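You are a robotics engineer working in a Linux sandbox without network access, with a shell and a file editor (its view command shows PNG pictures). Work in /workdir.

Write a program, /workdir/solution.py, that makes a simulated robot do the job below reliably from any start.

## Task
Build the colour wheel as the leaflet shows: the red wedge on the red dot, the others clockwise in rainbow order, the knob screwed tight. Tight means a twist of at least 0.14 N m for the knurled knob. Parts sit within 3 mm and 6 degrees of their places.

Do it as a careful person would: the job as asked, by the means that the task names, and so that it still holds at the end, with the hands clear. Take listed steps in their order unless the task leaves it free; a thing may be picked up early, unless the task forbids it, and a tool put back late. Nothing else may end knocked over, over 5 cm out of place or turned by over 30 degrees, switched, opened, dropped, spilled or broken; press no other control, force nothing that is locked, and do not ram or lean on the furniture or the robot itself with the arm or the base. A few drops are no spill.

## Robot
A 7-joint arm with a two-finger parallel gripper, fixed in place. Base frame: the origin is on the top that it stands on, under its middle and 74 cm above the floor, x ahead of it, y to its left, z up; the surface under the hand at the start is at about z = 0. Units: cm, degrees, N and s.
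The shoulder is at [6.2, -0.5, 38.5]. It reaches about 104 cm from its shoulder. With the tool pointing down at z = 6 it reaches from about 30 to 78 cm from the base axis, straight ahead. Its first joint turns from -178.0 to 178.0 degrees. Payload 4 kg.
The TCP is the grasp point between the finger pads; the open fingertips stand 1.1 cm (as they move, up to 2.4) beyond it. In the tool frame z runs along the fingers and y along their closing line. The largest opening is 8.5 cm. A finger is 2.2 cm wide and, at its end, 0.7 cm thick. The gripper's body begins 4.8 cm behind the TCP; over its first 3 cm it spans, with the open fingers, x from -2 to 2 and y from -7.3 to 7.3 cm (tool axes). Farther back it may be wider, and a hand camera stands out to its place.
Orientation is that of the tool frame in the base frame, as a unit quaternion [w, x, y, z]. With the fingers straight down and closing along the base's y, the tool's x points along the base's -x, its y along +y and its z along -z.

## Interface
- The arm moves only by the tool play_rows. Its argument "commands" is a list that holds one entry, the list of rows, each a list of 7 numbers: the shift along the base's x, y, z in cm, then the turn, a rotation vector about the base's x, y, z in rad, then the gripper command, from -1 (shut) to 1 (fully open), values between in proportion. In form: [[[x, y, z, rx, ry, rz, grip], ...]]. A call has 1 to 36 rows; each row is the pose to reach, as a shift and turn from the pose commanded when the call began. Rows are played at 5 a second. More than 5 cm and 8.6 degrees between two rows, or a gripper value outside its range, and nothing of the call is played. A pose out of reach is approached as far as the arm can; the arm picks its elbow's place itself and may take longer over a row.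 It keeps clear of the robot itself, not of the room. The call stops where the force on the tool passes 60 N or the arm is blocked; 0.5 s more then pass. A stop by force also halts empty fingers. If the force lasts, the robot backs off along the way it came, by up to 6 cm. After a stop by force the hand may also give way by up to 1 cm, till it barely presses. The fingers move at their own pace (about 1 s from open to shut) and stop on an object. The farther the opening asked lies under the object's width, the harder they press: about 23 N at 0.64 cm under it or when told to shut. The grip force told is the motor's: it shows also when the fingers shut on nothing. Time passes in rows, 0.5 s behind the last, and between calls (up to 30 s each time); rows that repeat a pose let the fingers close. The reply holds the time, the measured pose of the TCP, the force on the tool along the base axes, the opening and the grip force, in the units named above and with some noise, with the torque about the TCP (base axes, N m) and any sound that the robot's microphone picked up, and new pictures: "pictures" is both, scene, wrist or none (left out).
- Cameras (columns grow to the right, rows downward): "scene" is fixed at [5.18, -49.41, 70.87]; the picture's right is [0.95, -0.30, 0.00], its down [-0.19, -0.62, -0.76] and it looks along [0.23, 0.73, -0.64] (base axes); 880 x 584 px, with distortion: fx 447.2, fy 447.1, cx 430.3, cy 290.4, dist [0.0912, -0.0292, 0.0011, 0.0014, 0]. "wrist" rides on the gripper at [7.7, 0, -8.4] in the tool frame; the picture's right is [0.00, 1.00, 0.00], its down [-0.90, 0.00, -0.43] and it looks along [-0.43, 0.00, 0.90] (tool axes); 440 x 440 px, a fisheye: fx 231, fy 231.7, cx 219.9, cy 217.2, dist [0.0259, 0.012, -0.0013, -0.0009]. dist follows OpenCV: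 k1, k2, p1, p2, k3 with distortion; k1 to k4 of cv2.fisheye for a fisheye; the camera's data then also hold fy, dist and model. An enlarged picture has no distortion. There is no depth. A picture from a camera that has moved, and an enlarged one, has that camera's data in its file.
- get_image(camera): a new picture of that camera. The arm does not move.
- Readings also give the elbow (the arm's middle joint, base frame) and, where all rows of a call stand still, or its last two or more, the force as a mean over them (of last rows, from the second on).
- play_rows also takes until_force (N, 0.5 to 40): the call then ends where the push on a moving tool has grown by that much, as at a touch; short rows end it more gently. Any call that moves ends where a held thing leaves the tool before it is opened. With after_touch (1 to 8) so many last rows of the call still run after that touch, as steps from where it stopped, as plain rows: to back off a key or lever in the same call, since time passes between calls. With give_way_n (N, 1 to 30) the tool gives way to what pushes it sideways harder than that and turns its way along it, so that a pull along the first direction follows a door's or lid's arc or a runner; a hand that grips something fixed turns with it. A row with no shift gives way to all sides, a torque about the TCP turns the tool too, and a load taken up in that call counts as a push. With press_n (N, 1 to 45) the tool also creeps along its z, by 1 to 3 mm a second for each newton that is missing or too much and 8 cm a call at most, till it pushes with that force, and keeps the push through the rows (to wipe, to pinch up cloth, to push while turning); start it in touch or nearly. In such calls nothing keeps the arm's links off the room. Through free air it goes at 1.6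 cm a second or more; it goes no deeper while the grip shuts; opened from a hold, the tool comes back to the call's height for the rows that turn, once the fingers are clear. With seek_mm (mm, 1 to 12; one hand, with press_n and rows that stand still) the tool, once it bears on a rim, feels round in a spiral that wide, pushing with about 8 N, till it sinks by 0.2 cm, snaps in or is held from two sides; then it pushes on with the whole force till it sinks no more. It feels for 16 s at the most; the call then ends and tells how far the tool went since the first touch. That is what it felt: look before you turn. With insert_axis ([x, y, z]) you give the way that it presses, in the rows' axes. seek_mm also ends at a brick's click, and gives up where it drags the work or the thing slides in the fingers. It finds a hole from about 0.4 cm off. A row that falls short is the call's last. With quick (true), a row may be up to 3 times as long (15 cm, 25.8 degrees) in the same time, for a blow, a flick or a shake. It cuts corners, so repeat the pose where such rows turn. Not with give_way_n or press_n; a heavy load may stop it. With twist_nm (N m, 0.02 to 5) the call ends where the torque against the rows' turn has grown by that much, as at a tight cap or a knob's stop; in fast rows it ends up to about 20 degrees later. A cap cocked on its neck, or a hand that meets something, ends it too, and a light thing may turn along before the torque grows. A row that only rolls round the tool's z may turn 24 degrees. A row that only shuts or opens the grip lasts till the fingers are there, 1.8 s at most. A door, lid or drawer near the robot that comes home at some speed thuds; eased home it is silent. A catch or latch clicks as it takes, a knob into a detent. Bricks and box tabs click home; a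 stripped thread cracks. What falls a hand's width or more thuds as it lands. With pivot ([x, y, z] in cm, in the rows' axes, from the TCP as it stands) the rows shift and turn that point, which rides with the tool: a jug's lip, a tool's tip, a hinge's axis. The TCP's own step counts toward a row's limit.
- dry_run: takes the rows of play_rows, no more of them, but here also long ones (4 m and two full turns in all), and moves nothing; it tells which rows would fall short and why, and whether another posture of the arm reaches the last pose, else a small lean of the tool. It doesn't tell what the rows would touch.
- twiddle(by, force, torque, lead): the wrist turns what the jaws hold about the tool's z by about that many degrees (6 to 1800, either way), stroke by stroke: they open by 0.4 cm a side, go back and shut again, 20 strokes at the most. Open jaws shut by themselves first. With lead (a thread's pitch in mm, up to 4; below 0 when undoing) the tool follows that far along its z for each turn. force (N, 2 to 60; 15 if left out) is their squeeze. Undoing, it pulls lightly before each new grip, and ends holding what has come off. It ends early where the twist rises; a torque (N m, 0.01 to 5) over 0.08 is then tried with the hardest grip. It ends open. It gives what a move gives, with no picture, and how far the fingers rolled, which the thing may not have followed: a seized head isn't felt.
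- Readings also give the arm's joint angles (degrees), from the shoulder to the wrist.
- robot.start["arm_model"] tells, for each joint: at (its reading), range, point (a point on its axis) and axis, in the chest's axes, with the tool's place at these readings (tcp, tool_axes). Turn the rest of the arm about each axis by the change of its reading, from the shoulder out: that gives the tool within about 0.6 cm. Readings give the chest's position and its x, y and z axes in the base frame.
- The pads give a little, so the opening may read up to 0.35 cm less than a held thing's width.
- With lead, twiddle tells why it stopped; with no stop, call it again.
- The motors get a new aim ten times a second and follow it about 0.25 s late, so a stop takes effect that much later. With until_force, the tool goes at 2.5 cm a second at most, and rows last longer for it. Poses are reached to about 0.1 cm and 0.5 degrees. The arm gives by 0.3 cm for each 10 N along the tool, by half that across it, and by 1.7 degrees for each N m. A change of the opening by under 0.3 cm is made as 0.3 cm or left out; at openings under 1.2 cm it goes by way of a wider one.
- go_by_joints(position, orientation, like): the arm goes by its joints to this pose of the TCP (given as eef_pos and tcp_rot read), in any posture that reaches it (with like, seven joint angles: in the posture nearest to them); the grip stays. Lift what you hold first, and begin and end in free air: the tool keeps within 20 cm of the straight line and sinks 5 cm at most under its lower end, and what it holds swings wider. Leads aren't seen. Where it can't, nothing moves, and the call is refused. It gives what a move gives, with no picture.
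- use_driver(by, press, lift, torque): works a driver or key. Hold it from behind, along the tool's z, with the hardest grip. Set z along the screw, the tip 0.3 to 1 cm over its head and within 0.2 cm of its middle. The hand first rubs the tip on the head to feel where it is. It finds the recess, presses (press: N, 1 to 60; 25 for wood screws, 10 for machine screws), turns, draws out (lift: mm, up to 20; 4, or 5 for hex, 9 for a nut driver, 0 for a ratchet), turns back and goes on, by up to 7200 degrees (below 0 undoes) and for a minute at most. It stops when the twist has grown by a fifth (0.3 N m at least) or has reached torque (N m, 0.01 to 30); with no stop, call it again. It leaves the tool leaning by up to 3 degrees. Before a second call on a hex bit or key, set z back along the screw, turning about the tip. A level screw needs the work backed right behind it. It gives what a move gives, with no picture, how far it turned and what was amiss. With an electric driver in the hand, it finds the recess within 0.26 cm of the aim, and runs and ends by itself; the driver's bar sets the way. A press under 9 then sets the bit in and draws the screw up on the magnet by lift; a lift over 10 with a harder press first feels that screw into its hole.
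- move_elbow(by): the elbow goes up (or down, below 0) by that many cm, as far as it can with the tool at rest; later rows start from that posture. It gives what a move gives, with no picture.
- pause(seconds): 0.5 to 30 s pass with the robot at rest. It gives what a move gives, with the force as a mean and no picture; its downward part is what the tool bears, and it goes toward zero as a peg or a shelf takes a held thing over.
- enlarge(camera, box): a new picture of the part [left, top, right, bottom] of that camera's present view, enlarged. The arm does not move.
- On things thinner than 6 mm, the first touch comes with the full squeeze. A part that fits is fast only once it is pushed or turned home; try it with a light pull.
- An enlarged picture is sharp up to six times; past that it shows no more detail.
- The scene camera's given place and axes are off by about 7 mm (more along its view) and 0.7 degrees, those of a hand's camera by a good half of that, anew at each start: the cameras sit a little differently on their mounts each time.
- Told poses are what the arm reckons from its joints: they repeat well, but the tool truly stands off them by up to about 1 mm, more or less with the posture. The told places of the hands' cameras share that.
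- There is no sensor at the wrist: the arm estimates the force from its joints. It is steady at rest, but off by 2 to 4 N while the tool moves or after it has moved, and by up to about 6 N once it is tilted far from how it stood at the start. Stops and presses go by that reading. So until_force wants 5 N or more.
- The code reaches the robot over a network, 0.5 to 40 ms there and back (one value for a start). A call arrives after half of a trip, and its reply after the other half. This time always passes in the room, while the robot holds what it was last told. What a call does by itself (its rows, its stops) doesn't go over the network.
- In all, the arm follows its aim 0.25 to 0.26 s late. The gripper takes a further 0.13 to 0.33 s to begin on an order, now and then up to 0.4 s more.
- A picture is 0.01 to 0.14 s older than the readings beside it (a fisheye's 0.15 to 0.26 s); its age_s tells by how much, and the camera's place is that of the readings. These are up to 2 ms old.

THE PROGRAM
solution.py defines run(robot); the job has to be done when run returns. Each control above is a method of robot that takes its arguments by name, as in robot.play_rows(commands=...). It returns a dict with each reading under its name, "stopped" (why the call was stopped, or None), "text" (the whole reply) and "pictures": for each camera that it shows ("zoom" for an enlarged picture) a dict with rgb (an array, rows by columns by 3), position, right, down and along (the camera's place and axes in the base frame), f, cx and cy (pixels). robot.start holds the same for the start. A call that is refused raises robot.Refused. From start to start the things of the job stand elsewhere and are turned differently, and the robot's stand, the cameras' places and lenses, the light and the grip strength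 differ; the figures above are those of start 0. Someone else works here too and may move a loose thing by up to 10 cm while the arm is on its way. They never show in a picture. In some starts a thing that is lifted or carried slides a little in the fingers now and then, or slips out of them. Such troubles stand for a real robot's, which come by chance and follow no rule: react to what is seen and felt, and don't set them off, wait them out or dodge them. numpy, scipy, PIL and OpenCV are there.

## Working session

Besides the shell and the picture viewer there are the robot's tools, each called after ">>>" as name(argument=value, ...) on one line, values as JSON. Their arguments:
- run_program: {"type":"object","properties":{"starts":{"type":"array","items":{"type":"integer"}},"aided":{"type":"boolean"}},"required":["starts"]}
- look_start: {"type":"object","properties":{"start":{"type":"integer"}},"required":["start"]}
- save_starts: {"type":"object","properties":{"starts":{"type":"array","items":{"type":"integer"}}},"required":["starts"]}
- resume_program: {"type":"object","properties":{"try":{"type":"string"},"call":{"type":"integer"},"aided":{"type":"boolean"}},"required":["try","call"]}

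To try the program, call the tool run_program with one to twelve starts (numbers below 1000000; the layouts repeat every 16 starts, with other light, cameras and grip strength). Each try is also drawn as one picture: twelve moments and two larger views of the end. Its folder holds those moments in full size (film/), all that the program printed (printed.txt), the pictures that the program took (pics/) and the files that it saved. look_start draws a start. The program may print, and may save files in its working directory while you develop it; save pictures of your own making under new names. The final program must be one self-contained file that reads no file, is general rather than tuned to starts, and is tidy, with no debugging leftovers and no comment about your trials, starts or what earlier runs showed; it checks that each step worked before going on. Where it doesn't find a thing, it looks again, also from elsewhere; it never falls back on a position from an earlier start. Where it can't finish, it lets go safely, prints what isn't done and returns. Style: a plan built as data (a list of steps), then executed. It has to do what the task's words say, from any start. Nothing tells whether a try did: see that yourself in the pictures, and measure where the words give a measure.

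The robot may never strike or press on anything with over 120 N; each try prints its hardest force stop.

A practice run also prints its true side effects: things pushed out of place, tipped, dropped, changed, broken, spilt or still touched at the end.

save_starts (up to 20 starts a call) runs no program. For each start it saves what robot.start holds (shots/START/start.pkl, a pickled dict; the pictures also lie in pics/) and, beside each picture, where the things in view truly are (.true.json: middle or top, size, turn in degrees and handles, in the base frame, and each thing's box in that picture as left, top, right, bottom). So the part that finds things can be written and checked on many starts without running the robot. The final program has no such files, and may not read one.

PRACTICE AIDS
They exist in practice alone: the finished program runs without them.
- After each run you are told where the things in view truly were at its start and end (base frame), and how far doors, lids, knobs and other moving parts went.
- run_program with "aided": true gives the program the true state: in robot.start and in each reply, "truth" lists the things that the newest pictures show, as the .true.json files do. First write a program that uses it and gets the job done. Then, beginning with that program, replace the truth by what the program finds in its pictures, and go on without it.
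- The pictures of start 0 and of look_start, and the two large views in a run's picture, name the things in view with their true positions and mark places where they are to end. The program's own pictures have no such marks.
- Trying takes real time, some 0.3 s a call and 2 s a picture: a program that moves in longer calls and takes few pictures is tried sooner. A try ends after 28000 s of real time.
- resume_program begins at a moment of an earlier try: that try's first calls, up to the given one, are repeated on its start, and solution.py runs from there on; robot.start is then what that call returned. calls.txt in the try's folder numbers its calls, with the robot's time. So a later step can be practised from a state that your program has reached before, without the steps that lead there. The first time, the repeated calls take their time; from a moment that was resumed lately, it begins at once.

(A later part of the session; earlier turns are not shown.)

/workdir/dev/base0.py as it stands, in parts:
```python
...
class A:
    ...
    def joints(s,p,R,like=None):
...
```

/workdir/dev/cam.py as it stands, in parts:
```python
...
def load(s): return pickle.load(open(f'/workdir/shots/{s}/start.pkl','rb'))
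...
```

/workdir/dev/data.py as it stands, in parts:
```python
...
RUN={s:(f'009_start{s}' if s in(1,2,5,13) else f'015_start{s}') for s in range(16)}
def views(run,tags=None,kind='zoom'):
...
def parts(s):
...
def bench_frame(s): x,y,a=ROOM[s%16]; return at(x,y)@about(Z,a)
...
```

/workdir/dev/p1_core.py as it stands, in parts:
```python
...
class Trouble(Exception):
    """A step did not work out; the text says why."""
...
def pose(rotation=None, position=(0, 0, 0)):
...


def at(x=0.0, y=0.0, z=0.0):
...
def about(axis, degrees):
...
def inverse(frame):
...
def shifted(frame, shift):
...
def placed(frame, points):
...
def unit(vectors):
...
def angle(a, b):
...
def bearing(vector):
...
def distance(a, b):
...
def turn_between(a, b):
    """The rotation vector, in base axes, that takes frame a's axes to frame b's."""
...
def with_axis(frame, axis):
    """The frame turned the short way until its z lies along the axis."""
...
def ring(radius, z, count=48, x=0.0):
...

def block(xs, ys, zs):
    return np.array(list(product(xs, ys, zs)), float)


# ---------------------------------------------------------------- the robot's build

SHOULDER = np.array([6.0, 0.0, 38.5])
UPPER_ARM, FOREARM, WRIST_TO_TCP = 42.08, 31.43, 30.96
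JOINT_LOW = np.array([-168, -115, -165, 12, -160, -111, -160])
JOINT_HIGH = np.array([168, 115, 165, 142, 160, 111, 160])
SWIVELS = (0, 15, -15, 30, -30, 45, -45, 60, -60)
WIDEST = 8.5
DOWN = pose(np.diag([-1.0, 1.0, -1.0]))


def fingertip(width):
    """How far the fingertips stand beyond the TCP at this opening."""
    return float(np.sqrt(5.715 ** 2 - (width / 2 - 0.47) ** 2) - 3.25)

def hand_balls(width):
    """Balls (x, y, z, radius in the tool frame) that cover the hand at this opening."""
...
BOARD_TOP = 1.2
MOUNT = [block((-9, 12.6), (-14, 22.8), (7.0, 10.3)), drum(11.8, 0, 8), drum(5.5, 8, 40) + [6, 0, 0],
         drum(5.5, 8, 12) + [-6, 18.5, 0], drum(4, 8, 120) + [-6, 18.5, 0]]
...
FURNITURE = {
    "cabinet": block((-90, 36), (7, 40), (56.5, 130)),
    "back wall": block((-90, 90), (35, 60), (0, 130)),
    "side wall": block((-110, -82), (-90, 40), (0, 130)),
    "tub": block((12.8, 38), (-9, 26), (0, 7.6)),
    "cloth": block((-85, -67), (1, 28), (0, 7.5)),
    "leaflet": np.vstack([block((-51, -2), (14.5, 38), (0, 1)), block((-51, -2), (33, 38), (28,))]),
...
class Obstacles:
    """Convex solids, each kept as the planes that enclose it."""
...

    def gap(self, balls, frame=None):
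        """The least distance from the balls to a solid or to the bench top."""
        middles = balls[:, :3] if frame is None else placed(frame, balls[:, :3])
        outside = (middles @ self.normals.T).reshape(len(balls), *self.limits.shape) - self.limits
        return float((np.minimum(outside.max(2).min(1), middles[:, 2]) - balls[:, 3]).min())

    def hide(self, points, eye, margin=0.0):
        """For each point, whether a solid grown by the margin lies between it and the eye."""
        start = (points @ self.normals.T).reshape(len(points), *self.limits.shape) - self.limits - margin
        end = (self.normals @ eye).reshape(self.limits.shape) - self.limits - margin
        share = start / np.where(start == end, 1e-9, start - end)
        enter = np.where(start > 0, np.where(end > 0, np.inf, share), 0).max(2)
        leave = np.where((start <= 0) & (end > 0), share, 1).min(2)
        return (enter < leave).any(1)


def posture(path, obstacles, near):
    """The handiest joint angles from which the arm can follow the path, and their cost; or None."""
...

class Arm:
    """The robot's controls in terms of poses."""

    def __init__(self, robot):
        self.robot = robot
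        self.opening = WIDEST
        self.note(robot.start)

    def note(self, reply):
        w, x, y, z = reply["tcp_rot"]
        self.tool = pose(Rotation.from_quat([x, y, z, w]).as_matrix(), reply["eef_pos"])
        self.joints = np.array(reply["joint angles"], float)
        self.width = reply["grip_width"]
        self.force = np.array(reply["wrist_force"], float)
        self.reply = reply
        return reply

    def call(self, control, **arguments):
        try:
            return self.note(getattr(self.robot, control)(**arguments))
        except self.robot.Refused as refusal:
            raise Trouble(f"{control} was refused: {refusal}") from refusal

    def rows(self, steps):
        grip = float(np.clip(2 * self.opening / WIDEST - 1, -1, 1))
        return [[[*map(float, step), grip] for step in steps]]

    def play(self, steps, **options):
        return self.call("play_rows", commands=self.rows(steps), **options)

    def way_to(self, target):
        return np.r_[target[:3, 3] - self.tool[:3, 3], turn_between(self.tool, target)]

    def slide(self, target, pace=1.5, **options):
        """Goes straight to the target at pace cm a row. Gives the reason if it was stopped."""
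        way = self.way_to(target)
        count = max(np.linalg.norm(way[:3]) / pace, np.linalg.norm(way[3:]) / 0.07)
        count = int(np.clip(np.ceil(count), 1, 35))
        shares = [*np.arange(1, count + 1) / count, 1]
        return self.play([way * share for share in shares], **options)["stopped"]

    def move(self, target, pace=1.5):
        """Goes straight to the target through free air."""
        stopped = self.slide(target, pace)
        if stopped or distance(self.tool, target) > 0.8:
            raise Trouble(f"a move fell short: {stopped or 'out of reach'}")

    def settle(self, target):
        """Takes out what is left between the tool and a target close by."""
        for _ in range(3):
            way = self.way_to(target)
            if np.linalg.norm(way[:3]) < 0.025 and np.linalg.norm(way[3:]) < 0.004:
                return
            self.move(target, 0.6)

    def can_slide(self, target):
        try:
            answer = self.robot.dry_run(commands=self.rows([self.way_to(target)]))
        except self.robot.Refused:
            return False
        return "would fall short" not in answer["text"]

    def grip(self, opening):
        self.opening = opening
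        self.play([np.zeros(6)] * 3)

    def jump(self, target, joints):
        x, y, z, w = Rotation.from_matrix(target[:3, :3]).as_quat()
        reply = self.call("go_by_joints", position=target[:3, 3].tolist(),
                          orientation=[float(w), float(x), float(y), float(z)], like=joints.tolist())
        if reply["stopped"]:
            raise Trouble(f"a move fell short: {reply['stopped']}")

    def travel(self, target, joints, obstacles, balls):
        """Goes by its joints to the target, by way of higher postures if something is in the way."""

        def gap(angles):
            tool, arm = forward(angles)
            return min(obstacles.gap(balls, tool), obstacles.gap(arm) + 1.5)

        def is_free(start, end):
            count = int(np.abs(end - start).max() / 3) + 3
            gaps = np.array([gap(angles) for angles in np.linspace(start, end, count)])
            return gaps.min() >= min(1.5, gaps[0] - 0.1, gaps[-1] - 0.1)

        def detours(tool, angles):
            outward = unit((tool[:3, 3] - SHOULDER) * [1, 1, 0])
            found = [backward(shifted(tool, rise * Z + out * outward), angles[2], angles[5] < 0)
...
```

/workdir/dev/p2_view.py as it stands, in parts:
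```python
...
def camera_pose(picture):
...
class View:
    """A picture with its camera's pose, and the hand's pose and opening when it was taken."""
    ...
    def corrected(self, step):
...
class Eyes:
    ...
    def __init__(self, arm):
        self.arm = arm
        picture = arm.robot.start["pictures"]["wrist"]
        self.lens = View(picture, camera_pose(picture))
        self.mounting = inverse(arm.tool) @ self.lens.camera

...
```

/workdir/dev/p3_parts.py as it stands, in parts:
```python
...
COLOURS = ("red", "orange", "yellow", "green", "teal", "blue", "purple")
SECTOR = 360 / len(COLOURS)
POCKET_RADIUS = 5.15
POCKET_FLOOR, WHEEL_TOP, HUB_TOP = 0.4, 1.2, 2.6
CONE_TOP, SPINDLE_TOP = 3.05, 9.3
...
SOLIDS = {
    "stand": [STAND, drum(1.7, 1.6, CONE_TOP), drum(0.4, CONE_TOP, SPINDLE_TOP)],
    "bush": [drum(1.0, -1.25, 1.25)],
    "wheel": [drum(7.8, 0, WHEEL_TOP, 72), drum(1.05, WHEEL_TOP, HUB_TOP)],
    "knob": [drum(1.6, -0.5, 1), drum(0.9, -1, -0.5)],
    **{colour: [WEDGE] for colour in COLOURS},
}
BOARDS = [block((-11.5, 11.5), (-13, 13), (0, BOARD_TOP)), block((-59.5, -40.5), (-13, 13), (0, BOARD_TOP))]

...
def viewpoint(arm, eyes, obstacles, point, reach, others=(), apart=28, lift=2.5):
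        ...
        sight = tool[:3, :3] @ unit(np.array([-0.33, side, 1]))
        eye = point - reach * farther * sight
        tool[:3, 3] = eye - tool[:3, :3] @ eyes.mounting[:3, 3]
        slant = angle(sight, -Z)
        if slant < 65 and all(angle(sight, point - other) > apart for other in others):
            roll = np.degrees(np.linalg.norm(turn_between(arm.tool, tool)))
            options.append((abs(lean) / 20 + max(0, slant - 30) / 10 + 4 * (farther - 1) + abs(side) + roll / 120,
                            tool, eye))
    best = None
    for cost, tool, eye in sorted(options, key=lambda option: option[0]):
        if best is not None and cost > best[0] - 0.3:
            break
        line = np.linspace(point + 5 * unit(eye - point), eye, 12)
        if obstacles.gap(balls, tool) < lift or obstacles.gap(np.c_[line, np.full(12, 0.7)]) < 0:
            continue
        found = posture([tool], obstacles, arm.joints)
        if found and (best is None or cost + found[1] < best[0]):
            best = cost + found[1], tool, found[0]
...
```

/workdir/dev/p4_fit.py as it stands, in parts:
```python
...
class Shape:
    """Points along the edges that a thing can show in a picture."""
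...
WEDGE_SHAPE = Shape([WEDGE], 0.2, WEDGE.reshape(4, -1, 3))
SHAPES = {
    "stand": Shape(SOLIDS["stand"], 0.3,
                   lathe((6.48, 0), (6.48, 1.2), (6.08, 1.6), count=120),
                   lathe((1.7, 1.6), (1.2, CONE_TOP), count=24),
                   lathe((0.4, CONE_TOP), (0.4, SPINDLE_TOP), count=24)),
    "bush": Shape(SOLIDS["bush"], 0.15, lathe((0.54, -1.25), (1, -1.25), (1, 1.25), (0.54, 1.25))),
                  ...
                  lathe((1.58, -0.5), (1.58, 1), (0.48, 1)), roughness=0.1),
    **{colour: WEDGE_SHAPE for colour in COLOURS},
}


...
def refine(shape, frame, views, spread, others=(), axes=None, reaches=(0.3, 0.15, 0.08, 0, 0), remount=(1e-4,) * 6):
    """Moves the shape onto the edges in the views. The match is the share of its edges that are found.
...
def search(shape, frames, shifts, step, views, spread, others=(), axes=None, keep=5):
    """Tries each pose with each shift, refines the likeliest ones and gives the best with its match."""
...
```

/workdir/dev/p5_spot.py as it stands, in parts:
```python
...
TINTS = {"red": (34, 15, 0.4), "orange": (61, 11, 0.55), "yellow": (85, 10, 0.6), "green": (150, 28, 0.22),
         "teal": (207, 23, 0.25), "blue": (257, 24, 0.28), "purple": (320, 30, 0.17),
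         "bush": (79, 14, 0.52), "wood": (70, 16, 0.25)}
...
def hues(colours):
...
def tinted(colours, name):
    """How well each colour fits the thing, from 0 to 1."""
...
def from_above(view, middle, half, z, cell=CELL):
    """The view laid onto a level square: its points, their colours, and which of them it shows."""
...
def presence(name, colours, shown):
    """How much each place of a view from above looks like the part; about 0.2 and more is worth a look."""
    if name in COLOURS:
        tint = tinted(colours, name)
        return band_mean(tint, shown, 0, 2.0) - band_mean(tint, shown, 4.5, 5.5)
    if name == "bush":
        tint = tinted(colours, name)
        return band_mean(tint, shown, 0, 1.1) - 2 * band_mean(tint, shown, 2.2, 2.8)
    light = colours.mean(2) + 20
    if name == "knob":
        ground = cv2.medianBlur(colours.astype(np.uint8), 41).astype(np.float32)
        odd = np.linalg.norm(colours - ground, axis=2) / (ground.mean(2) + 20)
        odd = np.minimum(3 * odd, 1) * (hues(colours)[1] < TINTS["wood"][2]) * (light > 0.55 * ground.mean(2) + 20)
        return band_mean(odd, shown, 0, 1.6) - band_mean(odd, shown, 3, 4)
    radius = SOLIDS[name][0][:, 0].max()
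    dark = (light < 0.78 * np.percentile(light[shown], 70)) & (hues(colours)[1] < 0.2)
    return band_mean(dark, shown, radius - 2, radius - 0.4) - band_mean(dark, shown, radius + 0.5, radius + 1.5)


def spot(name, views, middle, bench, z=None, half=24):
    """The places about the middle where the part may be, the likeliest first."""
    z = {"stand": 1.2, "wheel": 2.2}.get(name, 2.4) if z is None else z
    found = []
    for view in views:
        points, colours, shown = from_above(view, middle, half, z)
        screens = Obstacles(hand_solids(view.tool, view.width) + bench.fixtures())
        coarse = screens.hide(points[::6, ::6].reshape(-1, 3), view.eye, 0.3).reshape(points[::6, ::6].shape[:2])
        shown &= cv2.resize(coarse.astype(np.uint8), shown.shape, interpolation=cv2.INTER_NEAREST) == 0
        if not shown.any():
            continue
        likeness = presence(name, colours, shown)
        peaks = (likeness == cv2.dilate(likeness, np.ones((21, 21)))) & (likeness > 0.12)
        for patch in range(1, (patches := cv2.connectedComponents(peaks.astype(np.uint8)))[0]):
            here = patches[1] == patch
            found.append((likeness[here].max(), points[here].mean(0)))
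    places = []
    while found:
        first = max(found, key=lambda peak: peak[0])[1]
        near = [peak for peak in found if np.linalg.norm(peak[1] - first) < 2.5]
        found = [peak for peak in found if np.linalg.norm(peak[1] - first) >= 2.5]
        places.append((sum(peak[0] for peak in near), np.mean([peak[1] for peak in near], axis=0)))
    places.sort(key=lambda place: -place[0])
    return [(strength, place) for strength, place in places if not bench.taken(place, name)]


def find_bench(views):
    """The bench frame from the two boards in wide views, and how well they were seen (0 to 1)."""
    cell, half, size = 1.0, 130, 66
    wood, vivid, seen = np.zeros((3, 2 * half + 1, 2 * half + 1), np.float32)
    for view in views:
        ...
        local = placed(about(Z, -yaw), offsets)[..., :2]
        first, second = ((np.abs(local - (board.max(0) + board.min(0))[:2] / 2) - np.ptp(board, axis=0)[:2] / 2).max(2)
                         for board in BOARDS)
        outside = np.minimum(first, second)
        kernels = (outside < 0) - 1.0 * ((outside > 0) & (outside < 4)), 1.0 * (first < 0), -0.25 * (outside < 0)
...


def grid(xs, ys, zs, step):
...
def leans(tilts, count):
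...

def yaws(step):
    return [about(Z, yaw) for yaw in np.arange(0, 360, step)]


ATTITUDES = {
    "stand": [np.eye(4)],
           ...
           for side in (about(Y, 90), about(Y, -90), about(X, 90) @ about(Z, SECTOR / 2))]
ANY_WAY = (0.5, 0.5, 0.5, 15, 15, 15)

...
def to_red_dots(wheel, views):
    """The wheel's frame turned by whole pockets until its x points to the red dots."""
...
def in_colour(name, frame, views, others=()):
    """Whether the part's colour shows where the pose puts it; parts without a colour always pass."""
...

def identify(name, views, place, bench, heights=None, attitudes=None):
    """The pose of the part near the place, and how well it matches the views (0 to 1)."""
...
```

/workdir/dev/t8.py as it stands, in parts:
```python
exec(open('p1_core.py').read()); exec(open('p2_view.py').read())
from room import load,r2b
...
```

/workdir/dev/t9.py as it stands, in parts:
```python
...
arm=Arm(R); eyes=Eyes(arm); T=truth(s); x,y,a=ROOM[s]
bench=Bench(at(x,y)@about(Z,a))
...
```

```bash
cd /workdir/dev; mkdir -p old; cp p[0-9]_*.py old/; python3 - <<'E'
import re
s=open('p1_core.py').read()
s=s.replace('''    "tub": block((12.8, 38), (-9, 26), (0, 7.6)),
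''','')
s=s.replace('''def block(xs, ys, zs):
    return np.array(list(product(xs, ys, zs)), float)
''','''def block(xs, ys, zs):
    return np.array(list(product(xs, ys, zs)), float)


def rectangle(width, length, z, rounding=0.0):
    corners = np.array([(1, 1, 0), (-1, 1, 0), (-1, -1, 0), (1, -1, 0)]) * [width / 2 - rounding, length / 2 - rounding, 0]
    arc = np.arange(5 if rounding else 1)
    return np.vstack([corner + ring(rounding, z, 16)[(arc + 4 * number) % 16] for number, corner in enumerate(corners)])


def yaws(step):
    return [about(Z, yaw) for yaw in np.arange(0, 360, step)]


def lowest(balls, frame):
    """The height of the lowest point of balls (x, y, z, radius) that ride with the frame."""
    return float((placed(frame, balls[:, :3])[:, 2] - balls[:, 3]).min())
''')
a=s.index('class Arm:'); b=s.index('    def travel(')
s=s[:a]+'''class Arm:
    """The robot's controls in terms of poses: tool is the measured pose, aim the commanded one."""

    def __init__(self, robot):
        self.robot = robot
        self.opening = WIDEST
        self.note(robot.start)

    def note(self, reply, aim=None):
        w, x, y, z = reply["tcp_rot"]
        self.tool = pose(Rotation.from_quat([x, y, z, w]).as_matrix(), reply["eef_pos"])
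        self.joints = np.array(reply["joint angles"], float)
        self.width = reply["grip_width"]
        reached = aim is not None and not reply["stopped"] and distance(aim, self.tool) < 1
        self.aim = aim if reached else self.tool

    def call(self, control, aim=None, **arguments):
        """Uses a control that moves the arm. Gives the reason if it was stopped."""
        try:
            reply = getattr(self.robot, control)(**arguments)
        except self.robot.Refused as refusal:
            raise Trouble(f"{control} was refused: {refusal}") from refusal
        self.note(reply, aim)
        return reply["stopped"]

    def rows(self, steps):
        grip = float(np.clip(2 * self.opening / WIDEST - 1, -1, 1))
        return [[[*map(float, step), grip] for step in steps]]

    def way_to(self, target):
        return np.r_[target[:3, 3] - self.aim[:3, 3], turn_between(self.aim, target)]

    def slide(self, target, pace=1.5, **options):
        """Goes straight to the target at pace cm a row. Gives the reason if it was stopped."""
        way = self.way_to(target)
        count = max(np.linalg.norm(way[:3]) / pace, np.linalg.norm(way[3:]) / 0.07)
        count = int(np.clip(np.ceil(count), 1, 35))
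        steps = [way * share for share in (*np.arange(1, count + 1) / count, 1)]
        return self.call("play_rows", target, commands=self.rows(steps), **options)

    def move(self, target, pace=1.5):
        """Goes straight to the target through free air."""
        stopped = self.slide(target, pace)
        if stopped or distance(self.tool, target) > 0.8:
            raise Trouble(f"a move fell short: {stopped or 'out of reach'}")

    def settle(self, target):
        """Goes to a target close by and takes out what is left between it and the measured pose."""
        self.move(target, 0.8)
        for _ in range(2):
            if distance(self.tool, target) > 0.025 or np.linalg.norm(turn_between(self.tool, target)) > 0.004:
                self.move(target @ inverse(self.tool) @ self.aim)

    def lower(self, depth, pace, force=6):
        """Goes down until it touches something, by depth at most. Gives the reason if it was stopped."""
        legs = int(depth / pace / 35) + 1
        for _ in range(legs):
            if stopped := self.slide(shifted(self.aim, -depth / legs * Z), pace, until_force=force):
                return stopped
        return None

    def can_slide(self, target):
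        try:
            answer = self.robot.dry_run(commands=self.rows([self.way_to(target)]))
        except self.robot.Refused:
            return False
        return "every row is in reach" in answer["text"]

    def grip(self, opening):
        if opening != self.opening:
            self.opening = opening
            self.call("play_rows", self.aim, commands=self.rows([np.zeros(6)] * 3))

    def jump(self, target, joints):
        x, y, z, w = Rotation.from_matrix(target[:3, :3]).as_quat()
        if stopped := self.call("go_by_joints", target, position=target[:3, 3].tolist(),
                                orientation=[float(w), float(x), float(y), float(z)], like=joints.tolist()):
            raise Trouble(f"a move fell short: {stopped}")

'''+s[b:]
open('p1_core.py','w').write(s)

s=open('p3_parts.py').read()
a=s.index('BOARDS = [')
s=s[:a]+'''SCREW_TRAVEL, THREAD_PITCH_MM = 0.75, 1.25

# Where a part goes: the part that carries it, its pose there, and how far above that pose it enters.
Seat = namedtuple("Seat", "base pose entry")
SEATS = {
    "bush": Seat("stand", at(z=CONE_TOP + 1.25), SPINDLE_TOP - CONE_TOP),
    "wheel": Seat("stand", at(z=CONE_TOP + 2.5), SPINDLE_TOP - CONE_TOP - 2.5),
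    **{colour: Seat("wheel", about(Z, -SECTOR * pocket) @ at(POCKET_RADIUS, 0, POCKET_FLOOR + 1),
                    WHEEL_TOP - POCKET_FLOOR) for pocket, colour in enumerate(COLOURS)},
    "knob": Seat("wheel", at(z=HUB_TOP + 1 + SCREW_TRAVEL), 0.4),
}

# The things that parts lie on or next to: their usual place in the bench frame, and their outlines.
PROPS = {
    "wedge board": (at(0, 0), [rectangle(23, 26, z) for z in (0, BOARD_TOP)]),
    "wheel board": (at(-50, 0), [rectangle(19, 26, z) for z in (0, BOARD_TOP)]),
    "tub": (at(24, 8), [rectangle(18, 28, 7, 3)]),
}
BOARDS = ("wedge board", "wheel board")
TUB = np.vstack([rectangle(18.4, 28.4, z, 3) for z in (0, 7.2)])
LOOSE_THINGS = block((-200, 200), (-200, 200), (0, SPINDLE_TOP))
CRUISE = SPINDLE_TOP + 2.5


class Bench:
    """What is known of the workplace: where each thing was last seen, and which parts are fitted."""

    def __init__(self, frame):
        self.frame = frame
        self.props = {name: frame @ place for name, (place, _) in PROPS.items()}
        self.parts = {}
        self.fitted = ["stand"]

    def group(self, name):
        """The parts that move together with this one."""
        return self.fitted if name in self.fitted else [name]

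    def update(self, name, frame):
        change = frame @ inverse(self.parts.setdefault(name, frame))
        for member in self.group(name):
            self.parts[member] = change @ self.parts[member]

    def seat(self, name):
        base, place, _ = SEATS[name]
        frame = self.parts[base] @ place
        return frame if name in COLOURS else with_axis(frame, Z)

    def fixtures(self):
        return ([(np.eye(4), points) for points in MOUNT] + [(self.props["tub"], TUB)]
                + [(self.frame, points) for points in FURNITURE.values()])

    def boards(self):
        return [(self.props[name], np.vstack(PROPS[name][1])) for name in BOARDS]

    def solids(self, without=()):
        """The fixtures and the parts: all that can hide something."""
        return self.fixtures() + [(frame, points) for name, frame in self.parts.items() if name not in without
                                  for points in SOLIDS[name]]

    def obstacles(self, without=()):
        return Obstacles(self.solids(without) + self.boards())

    def airspace(self):
        """What the hand travels clear of: the fixtures, and any place where a loose thing may stand by now."""
        return Obstacles(self.fixtures() + [(np.eye(4), LOOSE_THINGS)])

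    def taken(self, point, name):
        """Whether something other than the part is known to be at this point."""
        return Obstacles(self.solids(self.group(name))).gap(np.array([[*point, 0]])) < 0.3

    def free_spot(self, name, near):
        """A level place with room for the part and the hand, at an easy reach and close to a point."""
        radius = np.abs(SOLIDS[name][0]).max() + 1.5
        things, boards = Obstacles(self.solids([name])), Obstacles(self.boards())
        best = None
        for point in placed(self.frame, block(np.arange(-62, 10, 2), np.arange(-22, 10, 2), (0,))):
            under = {boards.gap(np.array([[*rim, 0]])) < 0 for rim in point + ring(radius, BOARD_TOP / 2, 8)}
            room = min(things.gap(np.array([[*point[:2], z, 0]]), floor=False) for z in (1, 7)) - radius
            if len(under) == 1 and room > 0:
                cost = (max(0, 7 - room) + max(0, abs(np.linalg.norm((point - SHOULDER)[:2]) - 48) - 6) / 2
                        + np.linalg.norm(point - near) / 15)
                if best is None or cost < best[0]:
                    best = cost, point + BOARD_TOP * under.pop() * Z
        if best is None:
            raise Trouble(f"no room to set the {name} down")
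        return best[1]


def viewpoint(arm, eyes, bench, point, reach, slope, others):
    """A tool pose and posture from which the hand's camera sees the point from about reach cm, at this
    slope to the tool's axis, along a line that differs from those to the other eye points."""
    across = np.cross(unit((point - SHOULDER) * [1, 1, 0]), Z)
    balls, airspace, screens = hand_balls(arm.opening), bench.airspace(), Obstacles(bench.fixtures())
    options = []
    for yaw, lean, side, farther in product(yaws(30), (0, 15, -15, 30, -30, 45, -45, -60),
                                            (0, 0.3, -0.3), (1, 1.15, 1.35, 1.7)):
        tool = about(across, lean) @ yaw @ DOWN
        sight = tool[:3, :3] @ unit(np.array([slope, side, 1]))
        eye = point - reach * farther * sight
        tool[:3, 3] = eye - tool[:3, :3] @ eyes.mounting[:3, 3]
        slant = angle(sight, -Z)
        if slant < 65 and lowest(balls, tool) > CRUISE - 1 and all(angle(sight, point - other) > 28 for other in others):
            roll = np.degrees(np.linalg.norm(turn_between(arm.tool, tool)))
            options.append((abs(lean) / 20 + max(0, slant - 30) / 10 + 4 * (farther - 1) + abs(side) + roll / 120,
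                            tool, eye))
    best = None
    for cost, tool, eye in sorted(options, key=lambda option: option[0]):
        if best is not None and cost > best[0] - 0.3:
            break
        line = np.linspace(point + 5 * unit(eye - point), eye, 12)
        if airspace.gap(balls, tool) < 1.5 or screens.gap(np.c_[line, np.full(12, 0.7)]) < 0:
            continue
        found = posture([tool], airspace, arm.joints)
        if found and (best is None or cost + found[1] < best[0]):
            best = cost + found[1], tool, found[0]
    if best is None:
        raise Trouble("no viewpoint within reach")
    return best[1:]
'''
s=s.replace('''            under = {boards.gap(np.array([[*rim, 0]])) < 0 for rim in point + ring(radius, BOARD_TOP / 2, 8)}
            room = min(things.gap(np.array([[*point[:2], z, 0]]), floor=False) for z in (1, 7)) - radius
''','''            under = set(boards.distances(point + ring(radius, BOARD_TOP / 2, 12)) < 0)
            room = things.distances(point + [Z, 7 * Z]).min() - radius
''').replace('''Obstacles(self.solids(self.group(name))).gap(np.array([[*point, 0]])) < 0.3''','''Obstacles(self.solids(self.group(name))).distances(point[None])[0] < 0.3''')
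open('p3_parts.py','w').write(s)

s=open('p1_core.py').read()
a=s.index('    def gap(self, balls'); b=s.index('    def hide(')
s=s[:a]+'''    def distances(self, points):
        """For each point, how far it lies outside the nearest solid."""
        return ((points @ self.normals.T).reshape(len(points), *self.limits.shape) - self.limits).max(2).min(1)

    def gap(self, balls, frame=None):
        """The least distance from the balls to a solid or to the bench top."""
        middles = balls[:, :3] if frame is None else placed(frame, balls[:, :3])
        return float((np.minimum(self.distances(middles), middles[:, 2]) - balls[:, 3]).min())

'''+s[b:]
open('p1_core.py','w').write(s)

s=open('p2_view.py').read()
s=s.replace('''picture = arm.robot.start["pictures"]["wrist"]''','''picture = arm.robot.get_image(camera="wrist")["pictures"]["wrist"]''')
open('p2_view.py','w').write(s)

s=open('p4_fit.py').read()
s=s.replace('''    **{colour: WEDGE_SHAPE for colour in COLOURS},
''','''    **{colour: WEDGE_SHAPE for colour in COLOURS},
    **{name: Shape(outlines[:1], 0.7, outlines, roughness=0.12) for name, (_, outlines) in PROPS.items()},
''')
open('p4_fit.py','w').write(s)

s=open('p5_spot.py').read()
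s=s.replace('''def yaws(step):
    return [about(Z, yaw) for yaw in np.arange(0, 360, step)]


''','')
s=s.replace('''    best = None
    for yaw in range(0, 360, 3):''','''    boards = [placed(PROPS[name][0], PROPS[name][1][0])[:, :2] for name in BOARDS]
    best = None
    for yaw in range(0, 360, 3):''')
s=s.replace('''        first, second = ((np.abs(local - (board.max(0) + board.min(0))[:2] / 2) - np.ptp(board, axis=0)[:2] / 2).max(2)
                         for board in BOARDS)
''','''        first, second = ((np.abs(local - board.mean(0)) - np.ptp(board, axis=0) / 2).max(2) for board in boards)
''')
s=s.replace('''    dark = (light < 0.78 * np.percentile(light[shown], 70)) & (hues(colours)[1] < 0.2)
''','''    dark = (light < 0.78 * np.percentile(light[shown], 70)) & (hues(colours)[1] < 0.2)
    if name == "wheel":
        dark = np.max([dark, *(tinted(colours, colour) for colour in COLOURS)], axis=0)
''')
s=s.replace('''def spot(name, views, middle, bench, z=None, half=24):
    """The places about the middle where the part may be, the likeliest first."""
    z = {"stand": 1.2, "wheel": 2.2}.get(name, 2.4) if z is None else z
''','''def spot(name, views, middle, bench, half=24):
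    """The places about the middle, and at its height, where the part may be; the likeliest first."""
''').replace('from_above(view, middle, half, z)\n        screens','from_above(view, middle, half, middle[2])\n        screens')
s=s.replace('''    return [(strength, place) for strength, place in places if not bench.taken(place, name)]''','''    return [place for _, place in places if not bench.taken(place, name)]''')
a=s.index('ATTITUDES = {'); b=s.index('ANY_WAY =')
s=s[:a]+'''# The ways that each part may lie: first the usual ones, then those after a fall.
WEDGE_SIDES = about(Y, 90), about(Y, -90), about(X, 90) @ about(Z, SECTOR / 2)
WEDGE_ATTITUDES = ([lean @ yaw for lean in leans((0, 22), 8) for yaw in yaws(12)],
                   [lean @ yaw for lean in leans((45, 68), 12) for yaw in yaws(15)]
                   + [yaw @ side for yaw in yaws(12) for side in WEDGE_SIDES])
ATTITUDES = {
    "stand": ([np.eye(4)],),
    "bush": (leans((0, 22, 45, 68, 90), 20),),
    "wheel": (yaws(SECTOR / 17)[:17], [lean @ yaw for lean in leans((9, 18, 30, 42), 16) for yaw in yaws(SECTOR / 7)[:7]]),
    "knob": (leans((0, 18, 36, 54, 72, 90, 180), 20), leans((108, 126, 144, 162), 20)),
    **{colour: WEDGE_ATTITUDES for colour in COLOURS},
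}
'''+s[b:]
a=s.index('def identify(')
s=s[:a]+'''def identify(name, views, place, others, heights, attitudes):
    """The pose of the part near the place and between two heights, and how well it matches the views."""
    layers = int((heights[1] - heights[0]) / (0.9 if name == "wheel" else 2.1)) + 1
    half = (heights[1] - heights[0]) / layers / 2
    frames = [at(*place[:2], heights[0] + (2 * layer + 1) * half) @ attitude
              for layer in range(layers) for attitude in attitudes]
    shifts = grid((-1.5, 1.5), (-1.5, 1.5), (-half, half), 0.3)
    spread = (0.5, 0.5, 0.03, 0.1, 0.1, 0.1) if name == "stand" else ANY_WAY
    frame, match, _ = search(SHAPES[name], frames, shifts, 0.4, views, spread, others)
    if name == "wheel":
        frame, match, _ = refine(SHAPES[name], to_red_dots(frame, views), views, ANY_WAY, others, reaches=(0.1, 0))
    if name in TINTS and frame[2, 2] < 0:
        frame = frame @ about(X, 180)
    return frame, match * in_colour(name, frame, views, others)


def locate_prop(name, views, frame):
    """The best fit of a board or the tub within a few cm and degrees of the frame."""
    shifts = grid((-2.5, 2.5), (-2.5, 2.5), (0, 0), 0.5)
    fits = [search(SHAPES[name], [frame @ at(x, y) @ about(Z, yaw) for yaw in np.arange(-6, 6.1, 1.5)], shifts, 0.7,
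                   views, (0.5, 0.5, 0.03, 0.1, 0.1, 3), keep=3) for x, y in product((-2, 2), repeat=2)]
    return max(fits, key=lambda fit: fit.match)


def grounded(name, frame):
    """The pose put right onto the bench top or a board, if it all but rests there."""
    level = with_axis(frame, Z) if angle(frame[:3, 2], Z) < 4 else frame
    height = placed(level, np.vstack(SOLIDS[name]))[:, 2].min()
    drop = min((height, height - BOARD_TOP), key=abs)
    return shifted(level, -drop * Z) if abs(drop) < 0.25 else frame
'''
open('p5_spot.py','w').write(s)
E
cat > t19.py <<'E'
from data import *
CAL=pickle.load(open('cal.pkl','rb'))
for s in range(16):
    B=bench_frame(s); W=[v.corrected(CAL[s]) for v in views(RUN[s],'wedges')]; L=[v.corrected(CAL[s]) for v in views(RUN[s],'left')]; out=[]; t=time.time()
    st=load(s); f0,sc=find_bench([View(p,camera_pose(p)) for p in st['pictures'].values()]); d=inverse(B)@f0; out.append(f'{sc:.2f} {d[:2,3]} {bearing(d[:3,0]):.1f}')
    for n,V in(('wedge board',W),('tub',W),('wheel board',L)):
        f,m,_=locate_prop(n,V,f0@PROPS[n][0]); d=inverse(B@PROPS[n][0])@f; out.append(f'{m:.2f} {d[:2,3]} {bearing(d[:3,0]):.1f}')
        if n=='wedge board': f0=f
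    print(s,' | '.join(out),round(time.time()-t))
print(W[0].rgb.shape)
E
python3 t19.py
```

```text
0 0.50 [0.42 0.57] 3.0 | 0.61 [ 0.01 -0.01] -0.3 | 0.79 [ 0.07 -0.96] 0.1 | 0.65 [-0.15 -1.31] 1.0 5
1 0.63 [-0.2  0.1] 0.0 | 0.47 [ 0.01 -0.01] 0.3 | 0.71 [-0.05  0.42] 0.4 | 0.54 [-0.07 -0.04] 0.3 4
2 0.70 [-0.2  0.1] -0.0 | 0.51 [-0.03 -0.01] -0.6 | 0.56 [ 0.06 -0.73] -0.8 | 0.48 [ 0.02 -0.09] -0.7 5
3 0.57 [-0.2  0.1] -0.0 | 0.60 [ 0.08 -0.02] 0.1 | 0.55 [ 0.05 -0.39] 0.2 | 0.53 [-0.92  0.74] -1.7 5
4 0.55 [0.42 0.57] -0.0 | 0.54 [0.09 0.03] 0.1 | 0.74 [ 0.09 -0.8 ] 0.1 | 0.55 [ 0.05 -0.04] 0.2 5
5 0.62 [-0.99  0.57] -0.0 | 0.53 [ 0.13 -0.12] -0.0 | 0.72 [0.06 0.14] 0.2 | 0.52 [-1.58  0.  ] -3.3 5
6 0.60 [0.42 1.98] -0.0 | 0.54 [0.   0.09] 0.0 | 0.69 [0.03 0.09] -0.1 | 0.57 [-0.66 -0.14] 1.3 5
7 0.42 [0.8 0.1] -0.0 | 0.61 [0.04 0.04] 0.1 | 0.78 [ 0.04 -0.82] 0.1 | 0.52 [0.01 0.08] -0.1 5
8 0.68 [-0.2  0.1] 0.0 | 0.57 [-0.1   0.02] 0.3 | 0.77 [-0.15 -0.52] 0.3 | 0.53 [-0.1  -0.14] 0.2 5
9 0.71 [-0.2  0.1] 0.0 | 0.60 [0.03 0.05] 0.3 | 0.65 [-0.08 -0.52] 0.3 | 0.45 [-1.21  0.8 ] 0.4 4
10 0.56 [0.8 3.1] 3.0 | 0.61 [0.2  0.11] 0.1 | 0.68 [0.22 0.14] 0.1 | 0.55 [-0.02 -0.07] -0.0 4
11 0.75 [-0.2 -0.9] -0.0 | 0.50 [0.17 0.08] -0.1 | 0.64 [ 0.29 -0.93] -0.1 | 0.43 [0.07 0.05] -0.1 5
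12 0.66 [-0.28 -0.14] -0.0 | 0.61 [0.07 0.03] -0.2 | 0.77 [ 0.12 -0.97] -0.2 | 0.47 [ 0.09 -0.04] -0.1 4
13 0.59 [-1.2  0.1] -0.0 | 0.51 [0.1  0.09] -0.2 | 0.69 [ 0.14 -1.02] -0.1 | 0.57 [0.13 0.08] -0.2 5
14 0.55 [-1.2 -0.9] -0.0 | 0.61 [0.07 0.12] 0.1 | 0.67 [ 0.07 -0.82] 0.1 | 0.56 [-0.08 -0.  ] 0.1 5
15 0.58 [ 0.42 -0.85] -0.0 | 0.57 [ 0.1  -0.09] -0.0 | 0.73 [-0.05 -0.84] -0.0 | 0.61 [-0.02 -0.15] -0.1 4
(440, 440, 3)
```

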